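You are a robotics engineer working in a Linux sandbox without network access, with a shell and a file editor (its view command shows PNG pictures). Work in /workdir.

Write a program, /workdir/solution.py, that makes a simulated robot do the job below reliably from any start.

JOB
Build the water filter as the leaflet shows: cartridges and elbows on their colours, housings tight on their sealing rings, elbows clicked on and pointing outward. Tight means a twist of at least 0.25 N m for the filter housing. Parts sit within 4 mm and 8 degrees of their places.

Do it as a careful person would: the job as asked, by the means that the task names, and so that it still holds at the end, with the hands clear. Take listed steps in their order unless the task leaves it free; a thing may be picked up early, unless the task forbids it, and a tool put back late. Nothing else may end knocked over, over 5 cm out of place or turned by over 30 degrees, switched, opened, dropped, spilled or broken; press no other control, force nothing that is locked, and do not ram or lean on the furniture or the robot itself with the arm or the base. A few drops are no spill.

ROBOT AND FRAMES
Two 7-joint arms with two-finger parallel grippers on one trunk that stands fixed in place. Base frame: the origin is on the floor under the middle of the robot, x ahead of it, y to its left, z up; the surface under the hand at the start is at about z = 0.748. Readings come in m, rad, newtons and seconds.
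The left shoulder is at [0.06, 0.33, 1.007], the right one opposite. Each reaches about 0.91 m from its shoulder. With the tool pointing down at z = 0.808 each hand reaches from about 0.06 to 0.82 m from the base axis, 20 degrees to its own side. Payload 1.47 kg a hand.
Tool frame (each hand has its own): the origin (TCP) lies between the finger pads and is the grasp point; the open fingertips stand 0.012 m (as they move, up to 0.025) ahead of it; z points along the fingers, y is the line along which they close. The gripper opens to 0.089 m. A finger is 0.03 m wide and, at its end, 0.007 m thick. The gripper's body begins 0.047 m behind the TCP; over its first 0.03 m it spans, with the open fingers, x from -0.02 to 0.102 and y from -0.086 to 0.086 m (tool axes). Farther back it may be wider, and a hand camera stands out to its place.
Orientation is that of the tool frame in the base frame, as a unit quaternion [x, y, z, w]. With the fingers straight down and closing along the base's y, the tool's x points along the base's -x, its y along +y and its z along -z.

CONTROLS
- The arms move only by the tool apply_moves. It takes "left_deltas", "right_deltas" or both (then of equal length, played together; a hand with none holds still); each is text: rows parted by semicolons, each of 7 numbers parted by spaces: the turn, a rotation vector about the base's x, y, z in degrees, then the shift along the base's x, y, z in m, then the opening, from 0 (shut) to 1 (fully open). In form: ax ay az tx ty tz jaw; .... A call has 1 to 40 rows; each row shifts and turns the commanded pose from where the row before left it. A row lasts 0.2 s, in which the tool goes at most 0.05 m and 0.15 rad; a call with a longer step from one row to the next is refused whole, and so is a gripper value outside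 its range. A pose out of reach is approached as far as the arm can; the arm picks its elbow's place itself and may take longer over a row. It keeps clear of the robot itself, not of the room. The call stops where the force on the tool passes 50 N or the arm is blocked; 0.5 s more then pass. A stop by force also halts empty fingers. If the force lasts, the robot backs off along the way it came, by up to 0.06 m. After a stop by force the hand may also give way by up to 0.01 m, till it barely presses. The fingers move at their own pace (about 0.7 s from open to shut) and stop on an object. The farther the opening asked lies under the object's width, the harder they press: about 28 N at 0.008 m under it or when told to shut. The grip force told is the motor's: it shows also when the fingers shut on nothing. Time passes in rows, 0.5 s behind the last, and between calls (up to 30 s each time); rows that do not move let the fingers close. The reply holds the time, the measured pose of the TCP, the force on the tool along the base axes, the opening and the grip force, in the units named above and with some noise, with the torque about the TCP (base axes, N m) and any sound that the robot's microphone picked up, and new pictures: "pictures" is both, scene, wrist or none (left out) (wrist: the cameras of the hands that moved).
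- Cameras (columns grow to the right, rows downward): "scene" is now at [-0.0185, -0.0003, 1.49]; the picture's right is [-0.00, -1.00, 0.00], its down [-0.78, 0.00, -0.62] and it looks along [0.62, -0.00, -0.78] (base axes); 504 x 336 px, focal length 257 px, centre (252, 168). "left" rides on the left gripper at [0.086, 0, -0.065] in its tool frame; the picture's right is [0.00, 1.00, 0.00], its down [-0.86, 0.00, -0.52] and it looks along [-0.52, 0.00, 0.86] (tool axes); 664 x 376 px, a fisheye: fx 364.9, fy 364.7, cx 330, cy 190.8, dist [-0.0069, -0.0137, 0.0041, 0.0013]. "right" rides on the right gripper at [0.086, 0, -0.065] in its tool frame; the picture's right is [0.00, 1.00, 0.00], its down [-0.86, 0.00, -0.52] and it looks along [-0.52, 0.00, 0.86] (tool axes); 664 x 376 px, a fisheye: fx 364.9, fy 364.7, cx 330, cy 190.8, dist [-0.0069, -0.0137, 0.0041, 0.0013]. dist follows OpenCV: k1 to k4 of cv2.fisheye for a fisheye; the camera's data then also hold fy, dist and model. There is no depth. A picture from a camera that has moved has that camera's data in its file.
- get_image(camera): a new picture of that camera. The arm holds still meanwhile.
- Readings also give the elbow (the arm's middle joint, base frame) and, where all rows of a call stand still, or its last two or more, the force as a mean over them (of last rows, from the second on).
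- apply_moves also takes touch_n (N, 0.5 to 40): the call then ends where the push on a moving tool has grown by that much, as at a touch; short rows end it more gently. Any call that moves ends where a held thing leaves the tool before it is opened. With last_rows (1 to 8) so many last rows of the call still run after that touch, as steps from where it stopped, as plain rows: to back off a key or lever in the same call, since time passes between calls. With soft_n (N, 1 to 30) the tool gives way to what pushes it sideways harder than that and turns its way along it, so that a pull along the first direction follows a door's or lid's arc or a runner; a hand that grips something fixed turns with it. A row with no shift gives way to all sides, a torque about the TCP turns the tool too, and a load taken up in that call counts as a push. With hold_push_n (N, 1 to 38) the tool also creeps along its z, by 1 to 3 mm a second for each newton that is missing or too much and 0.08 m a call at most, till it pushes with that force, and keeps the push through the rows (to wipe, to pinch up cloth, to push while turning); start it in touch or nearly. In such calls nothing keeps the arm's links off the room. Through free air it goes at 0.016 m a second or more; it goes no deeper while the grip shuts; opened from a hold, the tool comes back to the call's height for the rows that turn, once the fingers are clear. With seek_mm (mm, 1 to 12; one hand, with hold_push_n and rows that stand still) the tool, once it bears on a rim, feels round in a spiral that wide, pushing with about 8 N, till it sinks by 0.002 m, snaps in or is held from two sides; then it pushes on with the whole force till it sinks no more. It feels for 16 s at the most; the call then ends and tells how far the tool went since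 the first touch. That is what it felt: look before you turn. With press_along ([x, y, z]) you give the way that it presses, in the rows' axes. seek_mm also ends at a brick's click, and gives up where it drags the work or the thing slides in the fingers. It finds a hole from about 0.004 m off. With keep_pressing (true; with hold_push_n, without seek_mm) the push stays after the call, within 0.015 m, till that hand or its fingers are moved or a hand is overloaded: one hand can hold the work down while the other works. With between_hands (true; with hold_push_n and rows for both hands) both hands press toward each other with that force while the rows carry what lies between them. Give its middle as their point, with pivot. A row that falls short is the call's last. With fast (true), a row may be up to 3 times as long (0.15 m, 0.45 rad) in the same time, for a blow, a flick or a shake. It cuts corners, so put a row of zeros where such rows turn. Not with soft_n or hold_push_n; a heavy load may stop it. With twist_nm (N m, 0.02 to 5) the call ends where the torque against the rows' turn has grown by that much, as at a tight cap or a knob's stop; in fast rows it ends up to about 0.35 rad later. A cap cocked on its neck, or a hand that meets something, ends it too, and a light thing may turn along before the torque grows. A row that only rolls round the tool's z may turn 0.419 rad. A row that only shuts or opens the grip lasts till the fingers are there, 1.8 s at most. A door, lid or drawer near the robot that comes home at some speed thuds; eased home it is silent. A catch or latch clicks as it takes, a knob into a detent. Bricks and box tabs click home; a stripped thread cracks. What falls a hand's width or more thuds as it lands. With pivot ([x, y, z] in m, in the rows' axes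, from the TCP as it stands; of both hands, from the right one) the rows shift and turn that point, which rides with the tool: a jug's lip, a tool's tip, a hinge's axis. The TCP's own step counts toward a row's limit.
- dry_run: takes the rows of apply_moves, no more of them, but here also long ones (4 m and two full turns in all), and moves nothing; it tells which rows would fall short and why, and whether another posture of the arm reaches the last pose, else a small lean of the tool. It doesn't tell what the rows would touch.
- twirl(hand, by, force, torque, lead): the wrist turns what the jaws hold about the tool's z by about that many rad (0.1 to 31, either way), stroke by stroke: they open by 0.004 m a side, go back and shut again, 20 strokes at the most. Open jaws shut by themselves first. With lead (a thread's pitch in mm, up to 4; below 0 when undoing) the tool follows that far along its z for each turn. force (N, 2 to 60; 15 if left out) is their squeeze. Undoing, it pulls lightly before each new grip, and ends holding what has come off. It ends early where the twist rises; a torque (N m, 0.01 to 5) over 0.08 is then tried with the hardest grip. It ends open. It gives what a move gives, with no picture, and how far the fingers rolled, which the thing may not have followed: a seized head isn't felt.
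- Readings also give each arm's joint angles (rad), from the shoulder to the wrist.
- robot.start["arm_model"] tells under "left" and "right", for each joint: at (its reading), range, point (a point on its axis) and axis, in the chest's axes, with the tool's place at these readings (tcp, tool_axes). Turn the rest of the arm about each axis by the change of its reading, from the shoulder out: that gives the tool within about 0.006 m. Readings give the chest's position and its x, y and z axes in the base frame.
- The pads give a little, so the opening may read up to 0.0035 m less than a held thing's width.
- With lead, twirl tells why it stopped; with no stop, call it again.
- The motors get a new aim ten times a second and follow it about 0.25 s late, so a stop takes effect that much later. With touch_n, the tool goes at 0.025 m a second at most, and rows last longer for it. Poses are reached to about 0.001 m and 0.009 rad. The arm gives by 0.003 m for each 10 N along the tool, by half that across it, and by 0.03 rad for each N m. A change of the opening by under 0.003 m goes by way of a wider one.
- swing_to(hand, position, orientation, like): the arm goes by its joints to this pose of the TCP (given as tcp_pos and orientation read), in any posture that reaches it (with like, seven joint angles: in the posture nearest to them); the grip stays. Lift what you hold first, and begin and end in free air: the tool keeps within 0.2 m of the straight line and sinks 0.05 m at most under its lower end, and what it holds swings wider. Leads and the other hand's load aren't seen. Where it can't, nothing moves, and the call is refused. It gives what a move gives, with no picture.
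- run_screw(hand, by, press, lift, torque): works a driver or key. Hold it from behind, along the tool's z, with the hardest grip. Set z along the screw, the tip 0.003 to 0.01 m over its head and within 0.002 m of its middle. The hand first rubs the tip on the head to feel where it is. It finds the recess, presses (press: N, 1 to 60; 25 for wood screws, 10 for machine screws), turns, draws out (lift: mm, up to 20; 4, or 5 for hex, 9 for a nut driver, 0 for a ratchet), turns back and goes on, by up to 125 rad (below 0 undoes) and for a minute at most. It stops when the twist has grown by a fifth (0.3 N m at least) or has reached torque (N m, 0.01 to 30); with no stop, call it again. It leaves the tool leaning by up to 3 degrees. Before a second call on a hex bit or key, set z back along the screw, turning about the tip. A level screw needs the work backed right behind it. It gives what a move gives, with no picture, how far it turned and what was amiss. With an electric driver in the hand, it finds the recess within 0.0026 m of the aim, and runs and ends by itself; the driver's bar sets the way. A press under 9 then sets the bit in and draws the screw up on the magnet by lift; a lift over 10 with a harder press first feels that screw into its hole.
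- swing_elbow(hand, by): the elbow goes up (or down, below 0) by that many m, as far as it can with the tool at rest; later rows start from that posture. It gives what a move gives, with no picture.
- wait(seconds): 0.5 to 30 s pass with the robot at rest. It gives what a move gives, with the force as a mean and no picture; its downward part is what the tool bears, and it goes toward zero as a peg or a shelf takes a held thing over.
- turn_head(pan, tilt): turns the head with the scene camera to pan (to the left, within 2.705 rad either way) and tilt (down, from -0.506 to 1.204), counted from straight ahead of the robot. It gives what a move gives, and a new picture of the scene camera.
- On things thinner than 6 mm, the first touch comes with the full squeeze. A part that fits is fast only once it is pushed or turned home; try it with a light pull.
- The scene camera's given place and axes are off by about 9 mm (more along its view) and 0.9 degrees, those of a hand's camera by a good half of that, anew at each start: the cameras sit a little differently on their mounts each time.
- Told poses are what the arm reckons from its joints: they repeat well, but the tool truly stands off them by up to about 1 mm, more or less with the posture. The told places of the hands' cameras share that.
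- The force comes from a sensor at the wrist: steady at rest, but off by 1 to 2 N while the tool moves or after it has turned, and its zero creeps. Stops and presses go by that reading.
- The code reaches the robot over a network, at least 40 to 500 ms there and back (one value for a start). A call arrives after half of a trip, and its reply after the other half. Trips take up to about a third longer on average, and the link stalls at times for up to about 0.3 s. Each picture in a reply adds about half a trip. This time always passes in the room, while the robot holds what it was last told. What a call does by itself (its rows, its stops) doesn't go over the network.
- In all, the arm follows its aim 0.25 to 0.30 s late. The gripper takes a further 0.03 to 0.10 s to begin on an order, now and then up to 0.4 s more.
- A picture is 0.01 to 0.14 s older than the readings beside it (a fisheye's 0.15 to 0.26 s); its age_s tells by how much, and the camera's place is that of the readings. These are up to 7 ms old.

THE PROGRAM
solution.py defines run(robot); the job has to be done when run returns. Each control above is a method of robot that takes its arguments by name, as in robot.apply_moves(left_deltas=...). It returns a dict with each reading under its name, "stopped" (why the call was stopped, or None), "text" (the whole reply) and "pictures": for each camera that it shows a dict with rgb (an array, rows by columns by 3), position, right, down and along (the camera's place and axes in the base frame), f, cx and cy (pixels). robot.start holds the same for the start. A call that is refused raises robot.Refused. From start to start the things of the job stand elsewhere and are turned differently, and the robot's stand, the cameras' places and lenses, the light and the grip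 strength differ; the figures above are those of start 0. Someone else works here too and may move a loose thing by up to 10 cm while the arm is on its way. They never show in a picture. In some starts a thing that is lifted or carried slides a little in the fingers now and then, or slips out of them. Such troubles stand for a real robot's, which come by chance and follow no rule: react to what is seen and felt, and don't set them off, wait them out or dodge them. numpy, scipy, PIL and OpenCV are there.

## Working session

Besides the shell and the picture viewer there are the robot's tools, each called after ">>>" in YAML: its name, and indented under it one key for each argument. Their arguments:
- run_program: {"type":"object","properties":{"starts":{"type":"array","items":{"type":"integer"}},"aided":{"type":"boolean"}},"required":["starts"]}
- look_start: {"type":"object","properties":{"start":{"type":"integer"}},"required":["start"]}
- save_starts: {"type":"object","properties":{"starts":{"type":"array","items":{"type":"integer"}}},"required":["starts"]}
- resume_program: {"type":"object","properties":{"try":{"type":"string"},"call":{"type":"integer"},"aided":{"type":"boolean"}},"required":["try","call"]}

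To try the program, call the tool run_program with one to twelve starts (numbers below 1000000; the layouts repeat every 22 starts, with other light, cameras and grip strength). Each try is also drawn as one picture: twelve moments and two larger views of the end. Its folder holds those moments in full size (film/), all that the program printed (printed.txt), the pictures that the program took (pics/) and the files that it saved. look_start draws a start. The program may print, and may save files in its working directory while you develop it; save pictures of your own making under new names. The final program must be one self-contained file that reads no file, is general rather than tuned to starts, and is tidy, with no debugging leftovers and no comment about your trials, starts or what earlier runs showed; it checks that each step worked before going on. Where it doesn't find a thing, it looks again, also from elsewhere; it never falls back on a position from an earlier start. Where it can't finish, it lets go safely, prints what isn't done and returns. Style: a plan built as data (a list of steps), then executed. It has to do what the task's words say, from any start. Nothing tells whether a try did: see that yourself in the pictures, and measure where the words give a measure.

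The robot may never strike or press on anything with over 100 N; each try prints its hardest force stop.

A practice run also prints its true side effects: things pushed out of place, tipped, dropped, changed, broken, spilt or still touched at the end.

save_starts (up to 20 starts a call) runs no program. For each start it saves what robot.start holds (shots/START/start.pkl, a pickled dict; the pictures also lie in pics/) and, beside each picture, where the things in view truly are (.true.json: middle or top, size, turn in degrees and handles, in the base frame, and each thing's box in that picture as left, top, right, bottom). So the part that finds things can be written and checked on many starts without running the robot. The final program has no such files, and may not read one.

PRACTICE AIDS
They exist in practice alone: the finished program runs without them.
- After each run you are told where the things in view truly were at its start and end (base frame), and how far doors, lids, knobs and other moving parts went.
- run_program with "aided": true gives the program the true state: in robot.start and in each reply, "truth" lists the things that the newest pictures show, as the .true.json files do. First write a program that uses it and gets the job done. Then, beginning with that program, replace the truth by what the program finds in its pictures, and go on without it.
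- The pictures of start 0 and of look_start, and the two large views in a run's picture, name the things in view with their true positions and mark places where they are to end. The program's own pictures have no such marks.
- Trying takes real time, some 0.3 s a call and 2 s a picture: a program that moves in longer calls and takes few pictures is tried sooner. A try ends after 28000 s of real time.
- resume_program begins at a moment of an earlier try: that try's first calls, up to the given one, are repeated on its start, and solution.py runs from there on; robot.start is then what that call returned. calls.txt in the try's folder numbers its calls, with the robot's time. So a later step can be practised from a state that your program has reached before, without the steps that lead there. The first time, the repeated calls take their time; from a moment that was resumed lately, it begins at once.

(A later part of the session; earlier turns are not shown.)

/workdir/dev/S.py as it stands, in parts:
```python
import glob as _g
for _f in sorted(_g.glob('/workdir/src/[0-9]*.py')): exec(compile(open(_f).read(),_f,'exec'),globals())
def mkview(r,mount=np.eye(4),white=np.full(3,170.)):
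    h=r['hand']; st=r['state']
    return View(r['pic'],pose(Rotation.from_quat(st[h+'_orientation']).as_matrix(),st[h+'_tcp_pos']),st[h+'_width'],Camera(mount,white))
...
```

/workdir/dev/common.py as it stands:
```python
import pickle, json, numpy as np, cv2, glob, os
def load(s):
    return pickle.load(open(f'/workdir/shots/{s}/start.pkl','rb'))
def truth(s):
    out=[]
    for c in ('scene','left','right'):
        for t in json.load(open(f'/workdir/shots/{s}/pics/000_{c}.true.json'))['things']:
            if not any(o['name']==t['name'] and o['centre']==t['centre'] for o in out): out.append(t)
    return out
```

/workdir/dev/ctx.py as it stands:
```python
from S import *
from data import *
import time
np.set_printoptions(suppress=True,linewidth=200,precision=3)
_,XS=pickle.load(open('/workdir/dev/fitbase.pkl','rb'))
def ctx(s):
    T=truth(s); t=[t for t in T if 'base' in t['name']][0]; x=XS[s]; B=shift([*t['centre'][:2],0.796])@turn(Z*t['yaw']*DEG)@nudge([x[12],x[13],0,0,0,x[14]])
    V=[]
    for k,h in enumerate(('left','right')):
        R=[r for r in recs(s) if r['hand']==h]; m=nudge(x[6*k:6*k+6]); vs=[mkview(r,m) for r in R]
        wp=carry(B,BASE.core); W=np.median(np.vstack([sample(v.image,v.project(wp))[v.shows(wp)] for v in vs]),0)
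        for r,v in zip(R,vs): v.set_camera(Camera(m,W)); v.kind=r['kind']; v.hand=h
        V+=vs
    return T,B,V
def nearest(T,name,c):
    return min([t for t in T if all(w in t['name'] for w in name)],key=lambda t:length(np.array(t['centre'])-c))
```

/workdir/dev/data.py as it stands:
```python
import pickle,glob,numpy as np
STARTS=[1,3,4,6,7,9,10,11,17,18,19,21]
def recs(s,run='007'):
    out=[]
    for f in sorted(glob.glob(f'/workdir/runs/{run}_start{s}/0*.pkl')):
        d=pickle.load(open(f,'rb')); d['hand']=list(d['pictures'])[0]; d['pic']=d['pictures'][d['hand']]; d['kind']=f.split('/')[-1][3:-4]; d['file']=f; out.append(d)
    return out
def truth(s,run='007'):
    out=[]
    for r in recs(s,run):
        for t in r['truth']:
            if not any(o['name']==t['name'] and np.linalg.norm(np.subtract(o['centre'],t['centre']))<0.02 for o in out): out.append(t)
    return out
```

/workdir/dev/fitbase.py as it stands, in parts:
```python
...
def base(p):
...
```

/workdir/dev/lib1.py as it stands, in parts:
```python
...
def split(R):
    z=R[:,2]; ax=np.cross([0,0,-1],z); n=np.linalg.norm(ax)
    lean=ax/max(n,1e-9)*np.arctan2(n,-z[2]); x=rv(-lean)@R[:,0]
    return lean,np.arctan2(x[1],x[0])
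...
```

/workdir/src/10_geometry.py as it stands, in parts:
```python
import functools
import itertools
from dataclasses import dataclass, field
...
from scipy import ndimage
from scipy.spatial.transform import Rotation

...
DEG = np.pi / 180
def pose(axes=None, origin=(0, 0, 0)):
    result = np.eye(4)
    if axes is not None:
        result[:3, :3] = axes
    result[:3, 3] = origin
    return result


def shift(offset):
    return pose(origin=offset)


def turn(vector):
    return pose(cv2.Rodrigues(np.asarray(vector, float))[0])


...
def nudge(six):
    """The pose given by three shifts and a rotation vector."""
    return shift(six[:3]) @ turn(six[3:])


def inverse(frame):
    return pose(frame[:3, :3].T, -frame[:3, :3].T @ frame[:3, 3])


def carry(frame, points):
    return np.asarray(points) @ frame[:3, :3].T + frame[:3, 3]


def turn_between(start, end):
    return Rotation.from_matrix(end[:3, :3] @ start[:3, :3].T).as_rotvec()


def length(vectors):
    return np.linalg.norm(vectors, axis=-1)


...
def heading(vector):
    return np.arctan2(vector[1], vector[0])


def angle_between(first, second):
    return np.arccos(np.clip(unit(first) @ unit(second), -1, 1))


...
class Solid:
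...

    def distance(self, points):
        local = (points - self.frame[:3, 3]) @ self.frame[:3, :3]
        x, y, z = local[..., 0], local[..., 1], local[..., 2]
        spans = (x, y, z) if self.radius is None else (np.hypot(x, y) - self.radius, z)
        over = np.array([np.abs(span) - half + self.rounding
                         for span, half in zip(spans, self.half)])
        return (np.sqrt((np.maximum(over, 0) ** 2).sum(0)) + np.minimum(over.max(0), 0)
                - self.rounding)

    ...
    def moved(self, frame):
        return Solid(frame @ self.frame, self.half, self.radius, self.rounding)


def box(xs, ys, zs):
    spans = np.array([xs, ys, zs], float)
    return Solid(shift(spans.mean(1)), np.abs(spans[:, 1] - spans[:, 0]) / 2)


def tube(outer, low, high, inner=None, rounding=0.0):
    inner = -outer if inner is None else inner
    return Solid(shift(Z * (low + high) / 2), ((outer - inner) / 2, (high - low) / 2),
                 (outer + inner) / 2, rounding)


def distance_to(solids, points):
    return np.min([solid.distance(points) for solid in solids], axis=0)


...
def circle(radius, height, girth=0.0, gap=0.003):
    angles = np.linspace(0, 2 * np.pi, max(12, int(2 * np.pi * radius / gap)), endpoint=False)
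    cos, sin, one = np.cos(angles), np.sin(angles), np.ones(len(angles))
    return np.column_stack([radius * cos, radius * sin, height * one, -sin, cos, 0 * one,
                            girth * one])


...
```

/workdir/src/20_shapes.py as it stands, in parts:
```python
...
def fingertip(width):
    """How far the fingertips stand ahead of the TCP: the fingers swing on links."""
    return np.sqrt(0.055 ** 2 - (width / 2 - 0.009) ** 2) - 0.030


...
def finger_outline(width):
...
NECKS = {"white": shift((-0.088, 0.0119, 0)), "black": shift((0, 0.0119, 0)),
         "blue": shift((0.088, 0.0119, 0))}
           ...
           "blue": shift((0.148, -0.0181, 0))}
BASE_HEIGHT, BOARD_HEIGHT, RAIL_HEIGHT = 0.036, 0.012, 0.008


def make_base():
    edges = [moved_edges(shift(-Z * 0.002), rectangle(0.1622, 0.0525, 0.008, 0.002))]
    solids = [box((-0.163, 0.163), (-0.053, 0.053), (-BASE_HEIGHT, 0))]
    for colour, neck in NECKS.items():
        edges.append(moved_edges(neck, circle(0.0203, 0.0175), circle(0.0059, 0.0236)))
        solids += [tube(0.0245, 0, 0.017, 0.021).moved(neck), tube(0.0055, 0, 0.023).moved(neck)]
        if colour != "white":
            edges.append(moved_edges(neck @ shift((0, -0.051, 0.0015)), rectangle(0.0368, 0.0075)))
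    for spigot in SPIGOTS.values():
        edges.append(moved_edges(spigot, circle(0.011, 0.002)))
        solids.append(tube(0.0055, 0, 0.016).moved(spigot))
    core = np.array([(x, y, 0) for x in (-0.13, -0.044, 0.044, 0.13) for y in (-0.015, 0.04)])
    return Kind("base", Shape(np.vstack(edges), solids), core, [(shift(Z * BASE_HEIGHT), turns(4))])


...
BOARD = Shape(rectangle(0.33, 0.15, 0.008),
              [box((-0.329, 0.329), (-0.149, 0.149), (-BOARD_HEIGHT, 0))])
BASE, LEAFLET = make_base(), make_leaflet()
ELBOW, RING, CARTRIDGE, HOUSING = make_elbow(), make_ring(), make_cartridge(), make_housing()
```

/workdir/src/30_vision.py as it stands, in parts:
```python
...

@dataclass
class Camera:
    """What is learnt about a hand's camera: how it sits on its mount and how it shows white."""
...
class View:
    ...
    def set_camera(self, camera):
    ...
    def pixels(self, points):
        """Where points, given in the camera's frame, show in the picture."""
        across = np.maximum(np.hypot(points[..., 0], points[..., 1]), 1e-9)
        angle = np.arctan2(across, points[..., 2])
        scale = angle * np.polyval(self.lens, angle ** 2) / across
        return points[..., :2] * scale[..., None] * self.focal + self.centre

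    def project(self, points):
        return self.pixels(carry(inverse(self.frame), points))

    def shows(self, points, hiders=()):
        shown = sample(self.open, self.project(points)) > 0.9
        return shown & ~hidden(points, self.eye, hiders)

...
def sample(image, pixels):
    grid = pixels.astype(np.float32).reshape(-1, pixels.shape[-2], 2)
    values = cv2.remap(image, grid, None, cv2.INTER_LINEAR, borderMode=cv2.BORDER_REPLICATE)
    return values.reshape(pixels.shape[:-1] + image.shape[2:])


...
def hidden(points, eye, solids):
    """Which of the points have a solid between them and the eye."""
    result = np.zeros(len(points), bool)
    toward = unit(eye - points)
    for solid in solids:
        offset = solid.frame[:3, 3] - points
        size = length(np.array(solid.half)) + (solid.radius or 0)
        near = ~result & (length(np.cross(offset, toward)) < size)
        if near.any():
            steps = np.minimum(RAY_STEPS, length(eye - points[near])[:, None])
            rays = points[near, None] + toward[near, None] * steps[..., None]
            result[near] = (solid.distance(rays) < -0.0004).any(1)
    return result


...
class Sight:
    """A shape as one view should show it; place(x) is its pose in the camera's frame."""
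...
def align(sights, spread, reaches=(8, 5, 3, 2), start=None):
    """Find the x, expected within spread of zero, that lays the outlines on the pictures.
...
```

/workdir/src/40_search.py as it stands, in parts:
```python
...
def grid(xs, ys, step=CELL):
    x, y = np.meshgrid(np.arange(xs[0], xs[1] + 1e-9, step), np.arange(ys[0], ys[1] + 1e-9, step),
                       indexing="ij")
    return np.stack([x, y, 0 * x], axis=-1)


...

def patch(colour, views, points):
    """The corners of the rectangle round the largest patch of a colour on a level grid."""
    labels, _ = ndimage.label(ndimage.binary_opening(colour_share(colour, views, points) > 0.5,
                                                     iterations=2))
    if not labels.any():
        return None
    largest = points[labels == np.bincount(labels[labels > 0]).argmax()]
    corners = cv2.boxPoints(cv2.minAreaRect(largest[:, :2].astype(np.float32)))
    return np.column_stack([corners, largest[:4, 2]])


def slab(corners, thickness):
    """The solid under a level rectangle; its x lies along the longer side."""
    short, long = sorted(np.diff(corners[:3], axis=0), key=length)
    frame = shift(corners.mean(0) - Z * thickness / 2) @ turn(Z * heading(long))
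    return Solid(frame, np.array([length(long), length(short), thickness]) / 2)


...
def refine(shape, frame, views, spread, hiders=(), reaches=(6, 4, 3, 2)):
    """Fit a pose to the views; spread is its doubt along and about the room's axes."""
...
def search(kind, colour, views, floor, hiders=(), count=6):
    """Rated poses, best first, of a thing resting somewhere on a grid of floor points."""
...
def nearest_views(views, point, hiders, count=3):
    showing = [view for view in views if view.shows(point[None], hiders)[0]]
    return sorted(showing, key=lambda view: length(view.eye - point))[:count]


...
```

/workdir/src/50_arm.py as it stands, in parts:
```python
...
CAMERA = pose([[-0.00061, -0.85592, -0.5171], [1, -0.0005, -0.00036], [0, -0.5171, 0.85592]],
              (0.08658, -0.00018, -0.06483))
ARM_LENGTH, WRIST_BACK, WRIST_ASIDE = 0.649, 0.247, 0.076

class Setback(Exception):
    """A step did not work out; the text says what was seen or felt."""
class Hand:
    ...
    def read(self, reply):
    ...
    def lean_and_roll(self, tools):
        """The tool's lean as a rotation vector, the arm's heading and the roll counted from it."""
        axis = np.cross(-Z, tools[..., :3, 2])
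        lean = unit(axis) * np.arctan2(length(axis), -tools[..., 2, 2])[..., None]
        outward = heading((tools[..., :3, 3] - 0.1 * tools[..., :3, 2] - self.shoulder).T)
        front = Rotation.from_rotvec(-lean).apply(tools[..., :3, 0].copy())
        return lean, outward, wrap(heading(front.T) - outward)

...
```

View /workdir/dev/a.png

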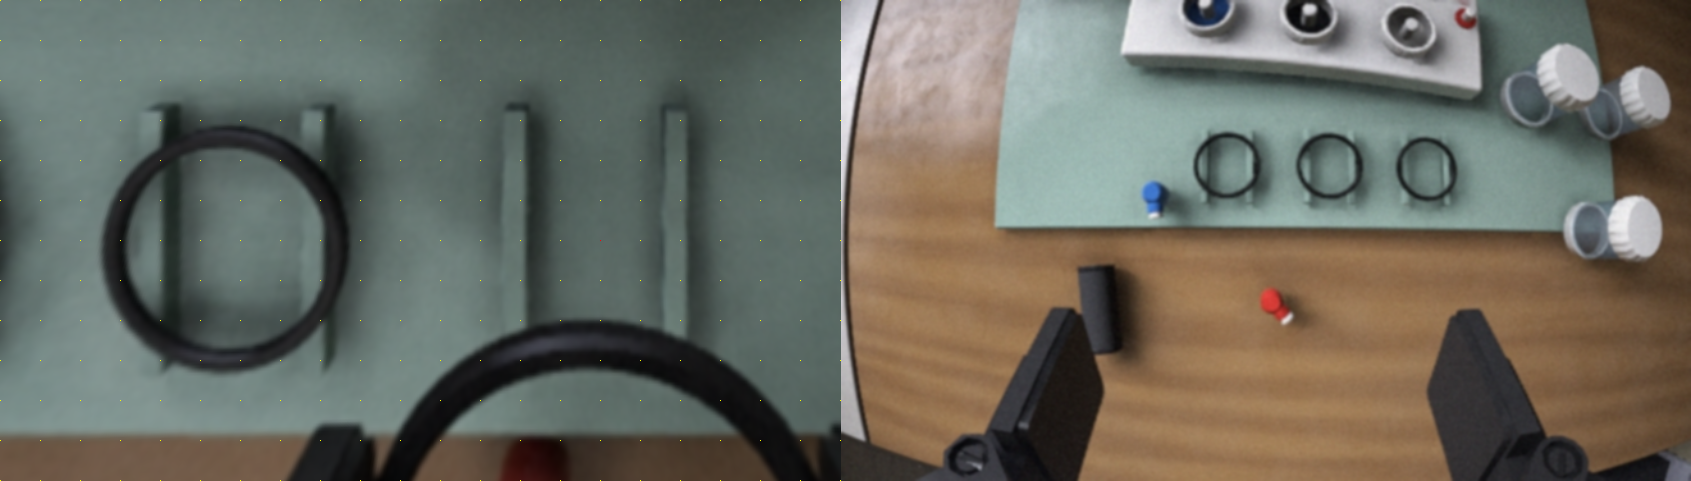

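```bash
cd /workdir/dev; cat > t3.py <<'EOF'
from S import *
import common
from data import *
for side in('left','right'):
    o=[]
    for s in range(40):
        class RB: start=common.load(s)
        H=Hand(RB,side); q=np.array(RB.start[side+'_joint angles'])/DEG; o.append((round(H.lean_and_roll(H.tool)[2]/DEG),round(q[6]),round(q[4])))
    print(side,sorted(set(o)))
    print([j['range'] for j in RB.start['arm_model'][side]['joints']] if 'joints' in RB.start['arm_model'][side] else RB.start['arm_model'][side])
    o=[]
    for r in recs(1)+recs(3):
        if r['hand']==side: H.read(r['state']); o.append((round(H.lean_and_roll(H.tool)[2]/DEG),round(r['state'][side+'_joint angles'][6]/DEG),r['state'][side+'_elbow']))
    print(o)
EOF
python t3.py
```

```text
left [(-174, -151, -25), (-170, -155, -18), (-168, -143, -24), (-167, -159, -8), (-167, -134, -32), (-166, -147, -21), (-166, -134, -31), (-165, -151, -15), (-164, -139, -25), (-163, -157, -6), (-163, -156, -7), (-161, -136, -25), (-160, -155, -5), (-159, -154, -5), (-159, -142, -20), (-156, -153, -4), (-155, -152, -3), (-155, -148, -8), (-155, -138, -15), (-154, -138, -15), (-154, -138, -14), (-154, -136, -16), (-153, -151, -3), (-153, -143, -9), (-153, -140, -11), (-153, -135, -16), (-152, -151, -1), (-151, -139, -11), (-150, -151, 0), (-148, -139, -9), (-146, -138, -8), (-144, -143, -1), (177, 156, 29)]
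{'at': [0.47752, -0.10245, 0.03735, 1.95023, 0.00384, 1.29503, -2.6262], 'range': [[-3.05433, 3.05433], [-2.02458, 2.05949], [-3.05433, 3.05433], [-0.05236, 3.15905], [-3.05433, 3.05433], [-1.65806, 3.10669], [-3.05433, 3.05433]], 'point': [[0.06, 0.33, 0.0], [0.06, 0.33, 0.0], [0.0334, 0.3438, 0.2915], [0.0788, 0.318, 0.2968], [0.3841, 0.1455, 0.2777], [0.3841, 0.1455, 0.2777], [0.4502, 0.1082, 0.1806]], 'axis': [[0.0, 0.0, -1.0], [0.4595, 0.8882, 0.0], [0.0908, -0.047, -0.9948], [0.4923, 0.8704, 0.0038], [-0.8378, 0.4726, 0.2734], [0.4914, 0.871, 0.0002], [0.0009, -0.0007, 1.0]], 'slides': [False, False, False, False, False, False, False], 'tcp': [0.45, 0.1083, 0.0308], 'tool_axes': [[-1.0, -0.0017, 0.0009], [-0.0017, 1.0, 0.0007], [-0.0009, 0.0007, -1.0]]}
[(33, 52, [-0.0021, 0.3939, 1.2911]), (20, 26, [0.167, 0.2729, 1.2791]), (-3, -7, [0.142, 0.3248, 1.2929]), (-5, 6, [-0.101, 0.3801, 1.252]), (17, 26, [0.177, 0.2899, 1.2779]), (-110, -106, [0.171, 0.3081, 1.282]), (0, -11, [0.2609, 0.32, 1.2261]), (0, 1, [0.062, 0.3381, 1.3051]), (0, 3, [0.049, 0.347, 1.3039]), (0, -5, [0.2109, 0.291, 1.2602]), (32, 34, [-0.0489, 0.326, 1.2841]), (20, 35, [0.1808, 0.3061, 1.278]), (-3, -3, [0.1411, 0.3422, 1.2931]), (-5, -15, [-0.0949, 0.2821, 1.2561]), (29, 54, [0.2761, 0.28, 1.205]), (-98, -72, [0.299, 0.3099, 1.1841]), (0, 24, [0.2111, 0.4129, 1.25]), (0, 17, [0.2079, 0.382, 1.2599]), (0, 16, [0.1891, 0.3489, 1.2741])]
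right [(142, -141, -1), (143, -141, -2), (144, -142, -2), (144, -140, -4), (145, -142, -3), (145, -140, -6), (145, -140, -5), (146, -141, -6), (146, -140, -6), (146, -139, -8), (147, -140, -7), (147, -139, -9), (148, -139, -9), (149, -149, 0), (150, -150, 0), (150, -148, -2), (151, -150, -2), (151, -138, -13), (152, -150, -2), (153, -138, -13), (154, -141, -15), (154, -140, -16), (155, -141, -17), (155, -140, -17), (156, -141, -17), (156, -140, -18), (157, -140, -20), (160, -139, -23), (161, -139, -23), (162, -140, -23), (163, -132, -34), (165, -139, -25), (166, -139, -26), (169, -140, -29)]
{'at': [1.39365, -0.55135, -0.83689, 2.17136, -0.40876, 1.37881, -2.42112], 'range': [[-3.05433, 3.05433], [-2.02458, 2.05949], [-3.05433, 3.05433], [-0.05236, 3.15905], [-3.05433, 3.05433], [-1.65806, 3.10669], [-3.05433, 3.05433]], 'point': [[0.06, -0.33, 0.0], [0.06, -0.33, 0.0], [0.033, -0.4811, 0.2496], [0.0766, -0.4585, 0.268], [0.3599, -0.251, 0.2721], [0.3599, -0.251, 0.2721], [0.4171, -0.2011, 0.175]], 'axis': [[0.0, 0.0, 1.0], [-0.9843, 0.1762, 0.0], [-0.0923, -0.5156, 0.8518], [-0.5479, 0.7407, 0.3889], [0.7382, 0.6468, -0.1919], [-0.6592, 0.752, -0.0013], [0.0001, -0.0017, -1.0]], 'slides': [False, False, False, False, False, False, False], 'tcp': [0.4171, -0.2013, 0.0252], 'tool_axes': [[-1.0, 0.0008, -0.0001], [0.0008, 1.0, -0.0017], [0.0001, -0.0017, -1.0]]}
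[(-2, 0, [-0.1019, -0.318, 1.256]), (-1, 2, [0.141, -0.3311, 1.2941]), (-24, 37, [0.189, -0.284, 1.271]), (-37, 47, [-0.0122, -0.3409, 1.2959]), (-35, 54, [0.2482, -0.2279, 1.215]), (92, -73, [0.2702, -0.2569, 1.205]), (0, -8, [0.046, -0.2931, 1.3021]), (0, 23, [0.258, -0.347, 1.229]), (0, 10, [0.1979, -0.3641, 1.2682]), (0, 6, [0.1434, -0.3071, 1.2919]), (-2, 6, [-0.101, -0.3519, 1.257]), (-1, 1, [0.1409, -0.3261, 1.2931]), (-24, 35, [0.1819, -0.2729, 1.2719]), (-37, 51, [0.004, -0.3601, 1.2981]), (-21, 31, [0.2151, -0.2649, 1.253]), (106, -96, [0.222, -0.2999, 1.2551]), (0, 2, [0.1299, -0.295, 1.294]), (0, 0, [0.1999, -0.349, 1.269]), (0, 1, [0.186, -0.3349, 1.276]), (0, -1, [0.0732, -0.324, 1.3039]), (0, 2, [0.209, -0.3271, 1.2651])]
```

```bash
cd /workdir; python - <<'EOF'
s=open('/workdir/src/50_arm.py').read()
s+='''
    def strain(self, tools):
        """0 for poses that the arm takes with ease, up to infinite for those beyond it."""
        wrist = self.wrist(tools)
        span = length(wrist - self.shoulder)
        lean, outward, roll = self.lean_and_roll(tools)
        inward = -(tools[..., 0, 2] * np.cos(outward) + tools[..., 1, 2] * np.sin(outward))
        loads = np.array([(span - 0.57) / (ARM_LENGTH - 0.57), (0.22 - span) / 0.08,
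                          (0.2 - wrist[..., 0]) / 0.09, (np.abs(roll) - 60 * DEG) / (85 * DEG),
                          length(lean) / (66 * DEG), inward / 0.6])
        return np.where(loads.max(0) > 1, np.inf, (np.maximum(loads, 0) ** 2).sum(0) / 2)

    def clearance(self, tools, spheres, solids):
        """For each pose, how far the spheres that ride with the tool keep from the solids."""
        centres = np.einsum("nij,mj->nmi", tools[:, :3, :3], spheres[:, :3]) + tools[:, None, :3, 3]
        centres = np.concatenate([centres, self.wrist(tools)[:, None]], axis=1)
        radii, gaps = np.r_[spheres[:, 3], 0.06], np.full(centres.shape[:2], 0.05)
        for solid in solids:
            near = length(centres - solid.frame[:3, 3]) - radii - solid.size < gaps
            gaps[near] = np.minimum(gaps[near], solid.distance(centres[near]) - radii[near.nonzero()[1]])
        return gaps.min(1)


def hand_spheres(opening, width=None):
    """Spheres (x, y, z, radius) that fill the hand while it shuts from an opening to a width."""
    width = opening if width is None else width
    pad, tip, across = opening / 2, fingertip(width), np.linspace(-0.014, 0.014, 7)
    blocks = [(across, [width / 2 + 0.002], [tip - 0.002], [0.002]),
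              (across, [pad + 0.005], fingertip(opening) - np.array([0.002, 0.01]), [0.002]),
              ([-0.01, 0, 0.01], [pad + 0.006], [tip - 0.022, tip - 0.032], [0.006]),
              ([-0.008, 0.008], [pad + 0.011], [tip - 0.047], [0.011]),
              ([-0.008, 0.008], [pad + 0.026], [tip - 0.061], [0.014]),
              ([0], [0.012, pad / 2 + 0.033], [-0.068], [0.021]),
              ([0.055, 0.088], [0.012], [-0.062, -0.085], [0.016]),
              ([0.06], [0.005], [-0.12], [0.025]),
              ([0], [0.02], [-0.105, -0.135], [0.04]),
              ([0], [0.003], [-0.18, -0.22, -0.26], [0.045])]
    half = np.array([sphere for block in blocks for sphere in itertools.product(*block)])
    return np.vstack([half, half * (1, -1, 1, 1)])
'''
s=s.replace("0.649, 0.247","0.643, 0.247")
open('/workdir/src/50_arm.py','w').write(s)
s=open('/workdir/src/10_geometry.py').read()
s=s.replace('''    def distance(self, points):
''','''    @property
    def size(self):
        return length(np.array(self.half)) + (self.radius or 0)

    def distance(self, points):
''')
open('/workdir/src/10_geometry.py','w').write(s)
s=open('/workdir/src/30_vision.py').read()
s=s.replace('''        size = length(np.array(solid.half)) + (solid.radius or 0)
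''','').replace("toward)) < size)","toward)) < solid.size)")
s=s.replace('''    grid = pixels.astype(np.float32).reshape(-1, pixels.shape[-2], 2)
    values = cv2.remap(image, grid,''','''    rows = pixels.astype(np.float32).reshape(-1, pixels.shape[-2], 2)
    values = cv2.remap(image, rows,''')
open('/workdir/src/30_vision.py','w').write(s)
EOF
cat > src/60_scene.py <<'EOF'


# ---------------------------------------------------------------------------
# What is known of the workplace
# ---------------------------------------------------------------------------

TABLE_HEIGHT = 0.748
WORKPLACE = ((0.2, 1.05), (-0.7, 0.75))
FOUND = 0.45        # the least rating at which a thing counts as seen
LOOSELY = (0.01, 0.01, 0.006, 0.2, 0.2, 0.3)


@dataclass(eq=False)
class Part:
    name: str
    kind: Kind
    colour: str
    shade: float = 0.0          # log(brightness / white), to tell grey parts apart
    frame: np.ndarray = None    # where it was last seen
    known: bool = False         # whether it is still there
    seat: np.ndarray = None     # its pose on the base, once it is there

    @property
    def middle(self):
        return carry(self.frame, Z * self.kind.height / 2)


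class Scene:
    def __init__(self, parts):
        self.parts = parts
        self.base = self.board = self.leaflet = self.table = None

    def move_base(self, frame):
        self.base = frame
        for part in self.parts:
            if part.seat is not None:
                part.frame = frame @ part.seat

    def hiders(self, without=None):
        """The solids that block the view; without is a part, or the kind of the base."""
        things = [(kind, frame) for kind, frame in ((BASE, self.base), (LEAFLET, self.leaflet))
                  if frame is not None and kind is not without]
        things += [(part.kind, part.frame) for part in self.parts if part.known and part is not without]
        return [solid.moved(frame) for kind, frame in things for solid in kind.shape.solids]

    def obstacles(self, without=None):
        solids = [box((0.15, 2), (-2, 2), (0, TABLE_HEIGHT))] + self.hiders(without)
        solids += [solid.moved(self.board) for solid in BOARD.solids]
        return solids + [tube(part.kind.radius, 0, part.kind.height).moved(part.frame)
                         for part in self.parts
                         if part.known and part.kind is HOUSING and part is not without]

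    def floor(self, xs, ys):
        """A grid of the points on which things can rest, with z = 0 beyond the table."""
        points = grid(xs, ys)
        for solid in (self.table, BOARD.solids[0].moved(self.board),
                      BASE.shape.solids[0].moved(self.base)):
            level = solid.frame[2, 3]
            points[solid.distance(points * (1, 1, 0) + Z * level) < 0, 2] = level + solid.half[2]
        return points

    def find_base(self, views):
        floor = grid(*WORKPLACE) + Z * (TABLE_HEIGHT + BOARD_HEIGHT)
        rated = search(BASE, "bright", views, floor, self.hiders(BASE), 3)
        if not rated or rated[0][0] < 0.25:
            raise Setback("the filter base was not seen")
        self.move_base(rated[0][1])

    def find_fixtures(self, views):
        floor = grid(*WORKPLACE) + Z * TABLE_HEIGHT
        table, board = patch("wood", views, floor), patch("green", views, floor + Z * BOARD_HEIGHT)
        leaflets = search(LEAFLET, "white", views, floor, self.hiders(LEAFLET), 3)
        if table is None or board is None or not leaflets or leaflets[0][0] < FOUND:
            raise Setback("the table, the board or the leaflet was not seen")
        self.table, self.leaflet = slab(table, 0.04), leaflets[0][1]
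        frame = slab(board, 0).frame
        _, self.board = refine(BOARD, frame @ turn(Z * np.pi * (frame[0, 1] < 0)), views,
                               (0.01, 0.01, 1e-5, 1e-5, 1e-5, 0.05), reaches=(12, 8, 4, 2))

    def find_parts(self, views, region=WORKPLACE):
        """Look in the views for every part whose place is not known, the large ones first."""
        lost = sorted((part for part in self.parts if not part.known),
                      key=lambda part: (-part.kind.height, part.colour))
        for (kind, colour), alike in itertools.groupby(lost, lambda part: (part.kind, part.colour)):
            alike, frames, taken = list(alike), [], self.hiders()
            for score, frame in search(kind, colour, views, self.floor(*region), self.hiders(),
                                       4 + 2 * len(alike)):
                free = np.median(distance_to(taken, carry(frame, kind.core))) > 0.001
                if score > FOUND and free and len(frames) < len(alike):
                    frames.append(frame)
                    taken.append(tube(kind.radius + 0.005, -0.02, kind.height + 0.02).moved(frame))
                    log("found", colour, kind.name, score, frame[:3, 3], frame[:3, 2])  # DEV
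            shades = [shade_of(views, carry(frame, kind.core), self.hiders()) for frame in frames]
            misfit = np.subtract.outer([part.shade for part in alike], shades) ** 2
            for which, where in zip(*linear_sum_assignment(misfit)):
                alike[which].frame, alike[which].known = frames[where], True


def calibrate(camera, views, base):
    """Learn a camera's mount and white from its views of the fingers and the base.

    Returns the pose of the base that goes with them."""
    still = copy.copy(views[0])
    still.image = np.mean([view.image for view in views], axis=0)
    fingers = Sight(still, finger_outline(still.width), lambda x: inverse(CAMERA @ nudge(x[:6])),
                    masked=False)
    spread = (0.004, 0.004, 0.007, 0.007, 0.007, 0.007)
    starts = itertools.product((-0.006, 0, 0.006), (-0.006, 0, 0.006), (-0.009, 0, 0.009))
    mount, _ = max((align([fingers], spread, (20, 14, 8, 4, 2), (*start, 0, 0, 0))
                    for start in starts), key=lambda fit: fit[1])
    x, spread = np.r_[mount, np.zeros(6)], spread + (0.01, 0.01, 0.0005, 1e-4, 1e-4, 0.05)
    sights = [Sight(view, BASE.shape,
                    lambda x, view=view: inverse(view.told @ nudge(x[:6])) @ base @ nudge(x[6:]))
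              for view in views]
    x, score = align([fingers, *sights], spread, (12, 8, 6, 4, 3, 2), x)
    log("calibrate", _, mount * 1000, x * 1000, score)  # DEV
    base, camera.mount = base @ nudge(x[6:]), nudge(x[:6])
    spots = carry(base, BASE.core)
    whites = np.vstack([sample(view.image, view.project(spots))[view.shows(spots)] for view in views])
    if score < FOUND or len(whites) == 0:
        raise Setback("the filter base did not fit the pictures")
    camera.white = np.median(whites, axis=0)
    for view in views:
        view.set_camera(camera)
    return base
EOF
python - <<'EOF'
s=open('/workdir/src/40_search.py').read()
s=s.replace('''def patch(''','''def shade_of(views, points, hiders):
    """The logarithm of how bright the points look, compared with white."""
    near = nearest_views(views, points[-1], hiders) or views
    return np.log(np.quantile([sample(view.image, view.project(points)) / view.white
                               for view in near], 0.7))


def patch(''')
open('/workdir/src/40_search.py','w').write(s)
s=open('/workdir/src/30_vision.py').read()
s=s.replace('''           "pale":''','''           "bright": ((-0.45, 0.3), (-0.08, 0.06), (-0.9, 9)),
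           "pale":''')
open('/workdir/src/30_vision.py','w').write(s)
s=open('/workdir/src/10_geometry.py').read()
s=s.replace('import functools\n','import copy\nimport functools\n').replace("from scipy.spatial","from scipy.optimize import linear_sum_assignment\nfrom scipy.spatial")
s=s.replace('''def angle_between(''','''def levelled(frame, height):
    """The upright pose at that height that heads the way the given one does."""
    return shift((*frame[:2, 3], height)) @ turn(Z * heading(frame[:3, 0]))


def angle_between(''')
open('/workdir/src/10_geometry.py','w').write(s)
s=open('/workdir/src/20_shapes.py').read()
s=s.replace('''(-BOARD_HEIGHT, 0))])''','''(-BOARD_HEIGHT, 0))]
              + [box((x - 0.0025, x + 0.0025), (-0.129, -0.061), (0, RAIL_HEIGHT))
                 for x in (-0.11, -0.07, -0.02, 0.02, 0.07, 0.11)])''')
s=s.replace('''@dataclass
class Kind''','''@dataclass(eq=False)
class Kind''')
open('/workdir/src/20_shapes.py','w').write(s)
EOF
cat > src/15_dev.py <<'EOF'


def log(*items):  # DEV
    text = " ".join(np.array2string(i, precision=4, suppress_small=True, max_line_width=200) if isinstance(i, np.ndarray) else f"{i:.4g}" if isinstance(i, (float, np.floating)) else str(i) for i in items)  # DEV
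    print(text, file=None if globals().get("OFFLINE") else open("log.txt", "a"))  # DEV
EOF
sed -i 's/^import glob as _g/import glob as _g\nOFFLINE=True/' dev/S.py
cat > dev/t_scene.py <<'EOF'
from ctx import *
import sys,io,contextlib
from multiprocessing import Pool
cv2.setNumThreads(1)
def parts(): return [Part('red elbow',ELBOW,'red'),Part('blue elbow',ELBOW,'blue'),Part('white cartridge',CARTRIDGE,'grey',-.4),Part('black cartridge',CARTRIDGE,'grey',-1.7),Part('blue cartridge',CARTRIDGE,'blue')]+[Part('ring',RING,'dark line') for _ in range(3)]+[Part('housing',HOUSING,'pale') for _ in range(3)]
def one(s):
  with contextlib.redirect_stdout(io.StringIO()) as o:
    T=truth(s); sc=Scene(parts()); V=[]; t0=time.time()
    for k,h in enumerate(('left','right')):
        R=[r for r in recs(s) if r['hand']==h]; vs=[mkview(r) for r in R[:4]]; cam=Camera()
        if sc.base is None: sc.find_base(vs)
        vs.append(mkview(R[5])); sc.base=calibrate(cam,vs,levelled(sc.base,.796)); V+=vs
        d=inverse(nudge(XS[s][6*k:6*k+6]))@cam.mount; print('mount',d[:3,3]*1000,turn_between(pose(),d)*1000,time.time()-t0)
    sc.find_fixtures(V); sc.find_parts(V)
    for p in sc.parts:
        t=nearest(T,p.name.split(),p.middle) if p.known else None
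        if t is None or length(p.middle-t['centre'])>.008: print('BAD',p.name,t)
        if p.colour=='grey': print('shade',p.name,shade_of(V,carry(p.frame,p.kind.core),sc.hiders(p)))
    print('time',time.time()-t0)
  return s,o.getvalue(),sc
if __name__=='__main__':
    for s,o,sc in Pool(2).imap(one,[int(a) for a in sys.argv[1:]] or STARTS): print(s); print(o)
EOF
cd dev;  export OMP_NUM_THREADS=1 OPENBLAS_NUM_THREADS=1; time python t_scene.py > o.txt; grep -vE "found|calib|^$" o.txt | cut -c1-90 | sed -E 's/([0-9]\.[0-9]{2})[0-9]+/\1/g' | paste - - - - - -; grep calib o.txt | awk '{print $2,$NF}' | tr '\n' '|'
```

```text
1	mount [-0.16  0.09 -0.42] [ 0.14  0.96 -0.83 ] 3.54	mount [ 0.07 -0.07 -0.13 ] [-0.74 -1.28 -0.58] 4.05	shade white cartridge -0.50	shade black cartridge -1.30	time 18.67
3	mount [ 0.04 -0.09 -0.06] [-0.79 -0.73 -0.79] 5.71	mount [-0.18 -0.01  0.05] [1.15 2.74 1.28] 6.37	shade white cartridge 0.08	shade black cartridge -1.94	time 22.05
4	mount [ 0.33 -0.45  0.23 ] [-1.70 -1.48  0.21] 3.90	mount [-0.04  0.11 -0.47] [0.96 0.96  0.3  ] 4.56	shade white cartridge -0.08	shade black cartridge -1.77	time 19.88
6	mount [-0.00  0.03 -0.09] [ 0.01 -0.18 -0.00] 6.19	mount [-0.13 -0.02  0.14] [ 0.73  0.88 -0.06] 6.67	shade white cartridge -0.17	shade black cartridge -1.38	time 19.83
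7	mount [ 0.13  -0.02 -0.18] [-0.04 -1.26 -0.28 ] 5.16	mount [-0.10 -0.38  0.31] [-0.30  2.17  1.16] 5.59	shade white cartridge 0.06	shade black cartridge -1.31	time 22.70
9	mount [ 0.12 -0.12 -0.37] [-1.31 -0.05  0.57] 3.60	mount [-0.02  0.02 -0.30] [0.59 0.91 0.78] 4.04	shade white cartridge 0.33	shade black cartridge -1.63	time 20.28
10	mount [-0.00 -0.08 -0.40] [-0.89  0.59  0.62 ] 5.12	mount [ 0.16  0.03 -0.27] [-0.27  -0.86  0.58] 5.75	shade white cartridge -0.38	shade black cartridge -1.29	time 19.80
0.9749 0.833|0.9919 0.8641|0.9826 0.9446|0.9954 0.9454|0.9655 0.9228|0.9853 0.9457|0.9729 0.9377|0.9777 0.9258|0.9822 0.9448|0.9928 0.9123|0.988 0.8905|0.9869 0.904|0.9796 0.918|0.988 0.9402|multiprocessing.pool.RemoteTraceback: 
"""
Traceback (most recent call last):
  File "/workdir/dev/t_scene.py", line 11, in one
    if sc.base is None: sc.find_base(vs)
                        ~~~~~~~~~~~~^^^^
  File "/workdir/src/60_scene.py", line 66, in find_base
    raise Setback("the filter base was not seen")
S.Setback: the filter base was not seen
"""

The above exception was the direct cause of the following exception:

Traceback (most recent call last):
  File "/workdir/dev/t_scene.py", line 22, in <module>
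    for s,o,sc in Pool(2).imap(one,[int(a) for a in sys.argv[1:]] or STARTS): print(s); print(o)
                  ~~~~~~~~~~~~^^^^^^^^^^^^^^^^^^^^^^^^^^^^^^^^^^^^^^^^^^^^^^
S.Setback: the filter base was not seen

real	1m21.766s
user	2m40.142s
sys	0m1.170s
```

```bash
cd /workdir; python - <<'EOF'
s=open('/workdir/src/20_shapes.py').read()
s=s.replace("    core = np.array([(x, y, 0) for x in (-0.13, -0.044, 0.044, 0.13) for y in (-0.015, 0.04)])\n","    core = np.array([(x, y, 0) for x in (0.058, 0.078, 0.098, 0.118) for y in (-0.034, -0.044)])\n")
s=s.replace("BASE_HEIGHT, BOARD_HEIGHT,","WHITE_SPOTS = np.array([(x, y, 0) for x in (-0.13, -0.044, 0.044, 0.13) for y in (-0.015, 0.04)])\nBASE_HEIGHT, BOARD_HEIGHT,")
s=s.replace("def make_base():\n",'def make_base():\n    """The base is picked out by its blue label."""\n')
open('/workdir/src/20_shapes.py','w').write(s)
s=open('/workdir/src/60_scene.py').read()
s=s.replace('"bright", views, floor, self.hiders(BASE), 3','"blue", views, floor, self.hiders(BASE), 5').replace("carry(base, BASE.core)","carry(base, WHITE_SPOTS)")
s=s.replace('''        if not rated or rated[0][0] < 0.25:''','''        log("base", [round(r[0], 2) for r in rated])  # DEV
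        if not rated or rated[0][0] < 0.12:''')
open('/workdir/src/60_scene.py','w').write(s)
s=open('/workdir/src/30_vision.py').read()
s=s.replace('''           "bright": ((-0.45, 0.3), (-0.08, 0.06), (-0.9, 9)),\n''','')
open('/workdir/src/30_vision.py','w').write(s)

s=open('/workdir/src/60_scene.py').read()
a=s.index('def calibrate')
s=s[:a]+'''MOUNT_SPREAD = (0.004, 0.004, 0.007, 0.007, 0.007, 0.007)


def fit_fingers(camera, views):
    """Learn a camera's mount from the fingers, which alone stay sharp in the mean of its views."""
    mean = copy.copy(views[0])
    mean.image = np.mean([view.image for view in views], axis=0)
    fingers = Sight(mean, finger_outline(mean.width), lambda x: inverse(CAMERA @ nudge(x[:6])),
                    masked=False)
    starts = itertools.product((-0.006, 0, 0.006), (-0.006, 0, 0.006), (-0.009, 0, 0.009))
    mount, _ = max((align([fingers], MOUNT_SPREAD, (20, 14, 8, 4, 2), (*start, 0, 0, 0))
                    for start in starts), key=lambda fit: fit[1])
    camera.mount = nudge(mount)
    for view in views:
        view.set_camera(camera)
    return fingers, mount


def calibrate(camera, views, base):
    """Refine a camera's mount and learn its white on the base, whose pose is returned."""
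    fingers, mount = fit_fingers(camera, views)
    sights = [Sight(view, BASE.shape,
                    lambda x, view=view: inverse(view.told @ nudge(x[:6])) @ base @ nudge(x[6:]))
              for view in views]
    x, score = align([fingers, *sights], MOUNT_SPREAD + (0.01, 0.01, 0.0005, 1e-4, 1e-4, 0.05),
                     (12, 8, 6, 4, 3, 2), np.r_[mount, np.zeros(6)])
    log("calibrate", mount * 1000, x * 1000, score)  # DEV
    base, camera.mount = base @ nudge(x[6:]), nudge(x[:6])
    spots = carry(base, WHITE_SPOTS)
    whites = np.vstack([sample(view.image, view.project(spots))[view.shows(spots)] for view in views])
    if score < 0.6 or len(whites) == 0:
        raise Setback("the filter base did not fit the pictures")
    camera.white = np.median(whites, axis=0)
    for view in views:
        view.set_camera(camera)
    return base
'''
open('/workdir/src/60_scene.py','w').write(s)
EOF
cd dev; sed -i 's/if sc.base is None: sc.find_base(vs)/fit_fingers(cam,vs); sc.base=None; sc.find_base(vs)/; s/-.4),Part/-.2),Part/' t_scene.py;  export OMP_NUM_THREADS=1 OPENBLAS_NUM_THREADS=1; time python t_scene.py > o.txt; grep -E "^base|BAD" o.txt | sed 's/np.float64//g' | cut -c1-60; grep calib o.txt | awk '{print $NF}' | tr '\n' '|'; grep -E "shade|time" o.txt | awk '{printf "%.2f ",$NF}'
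```

```text
base [0.81, 0.81, 0.29, (0.28), (0.26), (0.26), 0.11, (0.1),
base [0.87, 0.87, (0.26), 0.21, 0.21, (0.21)]
base [(0.66), (0.66), (0.08), (0.07), (0.02), (0.02)]
base [0.95, 0.95, 0.11, (0.1), 0.07, (0.07)]
base [0.92, 0.92, (0.16), (0.12), (0.06), (0.05), (0.04), (0
base [0.96, 0.96, 0.94, 0.94, 0.94, 0.94, 0.15, 0.15, (0.11)
base [(0.85), (0.85), (0.65), (0.28), 0.08, (0.07), (0.05), 
base [(0.64), (0.64), (0.62), (0.62), 0.13, 0.12, (0.09), (0
base [(0.67), (0.18), (0.16), (0.14), (0.13), (0.12)]
base [(0.86), (0.86), (0.86), (0.86), (0.69), (0.68), 0.16, 
0.8331|0.8646|0.9459|0.9454|0.9236|0.946|0.9401|0.9269|0.9468|0.9193|-0.54 -1.30 27.27 0.08 -1.95 21.73 -0.17 -1.81 21.58 -0.19 -1.40 20.84 0.07 -1.32 22.99 multiprocessing.pool.RemoteTraceback: 
"""
Traceback (most recent call last):
  File "/workdir/dev/t_scene.py", line 12, in one
    vs.append(mkview(R[5])); sc.base=calibrate(cam,vs,levelled(sc.base,.796)); V+=vs
                                     ~~~~~~~~~^^^^^^^^^^^^^^^^^^^^^^^^^^^^^^^
  File "/workdir/src/60_scene.py", line 131, in calibrate
    raise Setback("the filter base did not fit the pictures")
S.Setback: the filter base did not fit the pictures
"""

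The above exception was the direct cause of the following exception:

Traceback (most recent call last):
  File "/workdir/dev/t_scene.py", line 22, in <module>
    for s,o,sc in Pool(2).imap(one,[int(a) for a in sys.argv[1:]] or STARTS): print(s); print(o)
                  ~~~~~~~~~~~~^^^^^^^^^^^^^^^^^^^^^^^^^^^^^^^^^^^^^^^^^^^^^^
S.Setback: the filter base did not fit the pictures

real	1m6.888s
user	2m11.351s
sys	0m0.716s
```

```bash
cd /workdir/dev; export OMP_NUM_THREADS=1 OPENBLAS_NUM_THREADS=1; cat > t2.py <<'EOF'
from ctx import *
for s in STARTS:
    T,B,V=ctx(s)
    for h in('left','right'):
        vs=[v for v in V if v.hand==h][:4]; m=np.mean([v.image for v in vs],0); v=vs[0]
        P=carry(v.tool,[(x,y*.0444,z) for x in(-.008,0,.008) for y in(1,-1) for z in(-.005,.003)]); f=np.median(sample(m,v.project(P)),0)/v.white
        lab=np.vstack([sample(v.image,v.project(carry(B,BASE.core)))[v.shows(carry(B,BASE.core))]/v.white for v in vs])
        c=carry(B@NECKS['blue'],circle(.014,.008,gap=1)[:,:3]); fl=np.vstack([sample(v.image,v.project(c))[v.shows(c)]/v.white for v in vs])
        print(s,h,'cast %.2f finger %.2f'%(np.log(v.white[0]/v.white[2]),np.log(f[0]/f[2])),len(lab),np.quantile(np.log(lab[:,0]/lab[:,2]),[.2,.5,.8]) if len(lab) else '',np.quantile(np.log(fl[:,0]/fl[:,2]),[.2,.5,.8]))
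EOF
python t2.py
```

```text
1 left cast -1.04 finger 0.72 32 [0.006 0.084 0.16 ] [-0.507 -0.058  0.669]
1 right cast -0.90 finger 0.85 32 [-0.039  0.063  0.167] [-0.329  0.311  0.671]
3 left cast -0.56 finger 0.66 30 [-0.023  0.114  0.173] [0.138 0.478 0.579]
3 right cast -0.64 finger 0.77 32 [-0.034  0.116  0.179] [-0.245 -0.091  0.026]
4 left cast -0.85 finger 0.83 32 [0.024 0.114 0.219] [-0.046  0.061  0.751]
4 right cast -0.69 finger 0.77 32 [-0.05   0.027  0.138] [-0.059  0.069  0.597]
6 left cast -0.57 finger 0.53 28 [-0.022  0.054  0.149] [-0.07   0.327  0.508]
6 right cast -0.56 finger 0.64 32 [-0.006  0.04   0.119] [-0.259 -0.152  0.397]
7 left cast -0.53 finger 0.81 22 [-0.019  0.053  0.171] [-0.075  0.472  0.627]
7 right cast -0.63 finger 0.82 28 [0.046 0.134 0.164] [0.026 0.065 0.289]
9 left cast -0.55 finger 0.72 32 [-0.054  0.006  0.082] [-0.165  0.006  0.516]
9 right cast -0.51 finger 0.71 30 [0.005 0.045 0.099] [-0.038  0.276  0.539]
10 left cast -0.56 finger 0.57 30 [-0.017  0.037  0.111] [-0.141  0.081  0.45 ]
10 right cast -0.53 finger 0.71 32 [-0.027  0.032  0.09 ] [-0.028  0.054  0.473]
11 left cast -0.52 finger 0.60 26 [-0.048  0.005  0.105] [-0.187  0.199  0.542]
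11 right cast -0.42 finger 0.66 32 [-0.1   -0.031  0.027] [-0.219 -0.114  0.411]
17 left cast -0.62 finger 0.61 25 [-0.055  0.083  0.141] [-0.202  0.42   0.545]
17 right cast -0.71 finger 0.75 26 [0.008 0.072 0.157] [-0.155 -0.023  0.297]
18 left cast -0.73 finger 0.64 32 [-0.04   0.044  0.146] [-0.165 -0.098  0.532]
18 right cast -0.63 finger 0.64 32 [0.026 0.084 0.157] [-0.091  0.42   0.623]
19 left cast -0.46 finger 0.63 28 [-0.046 -0.006  0.09 ] [-0.276 -0.169  0.397]
19 right cast -0.49 finger 0.76 32 [-0.012  0.074  0.13 ] [-0.054  0.209  0.559]
21 left cast -0.77 finger 0.81 16 [-0.185  0.013  0.133] [-0.41  -0.266  0.399]
21 right cast -0.65 finger 0.71 19 [-0.034  0.216  0.46 ] [0.179 0.426 0.591]
```

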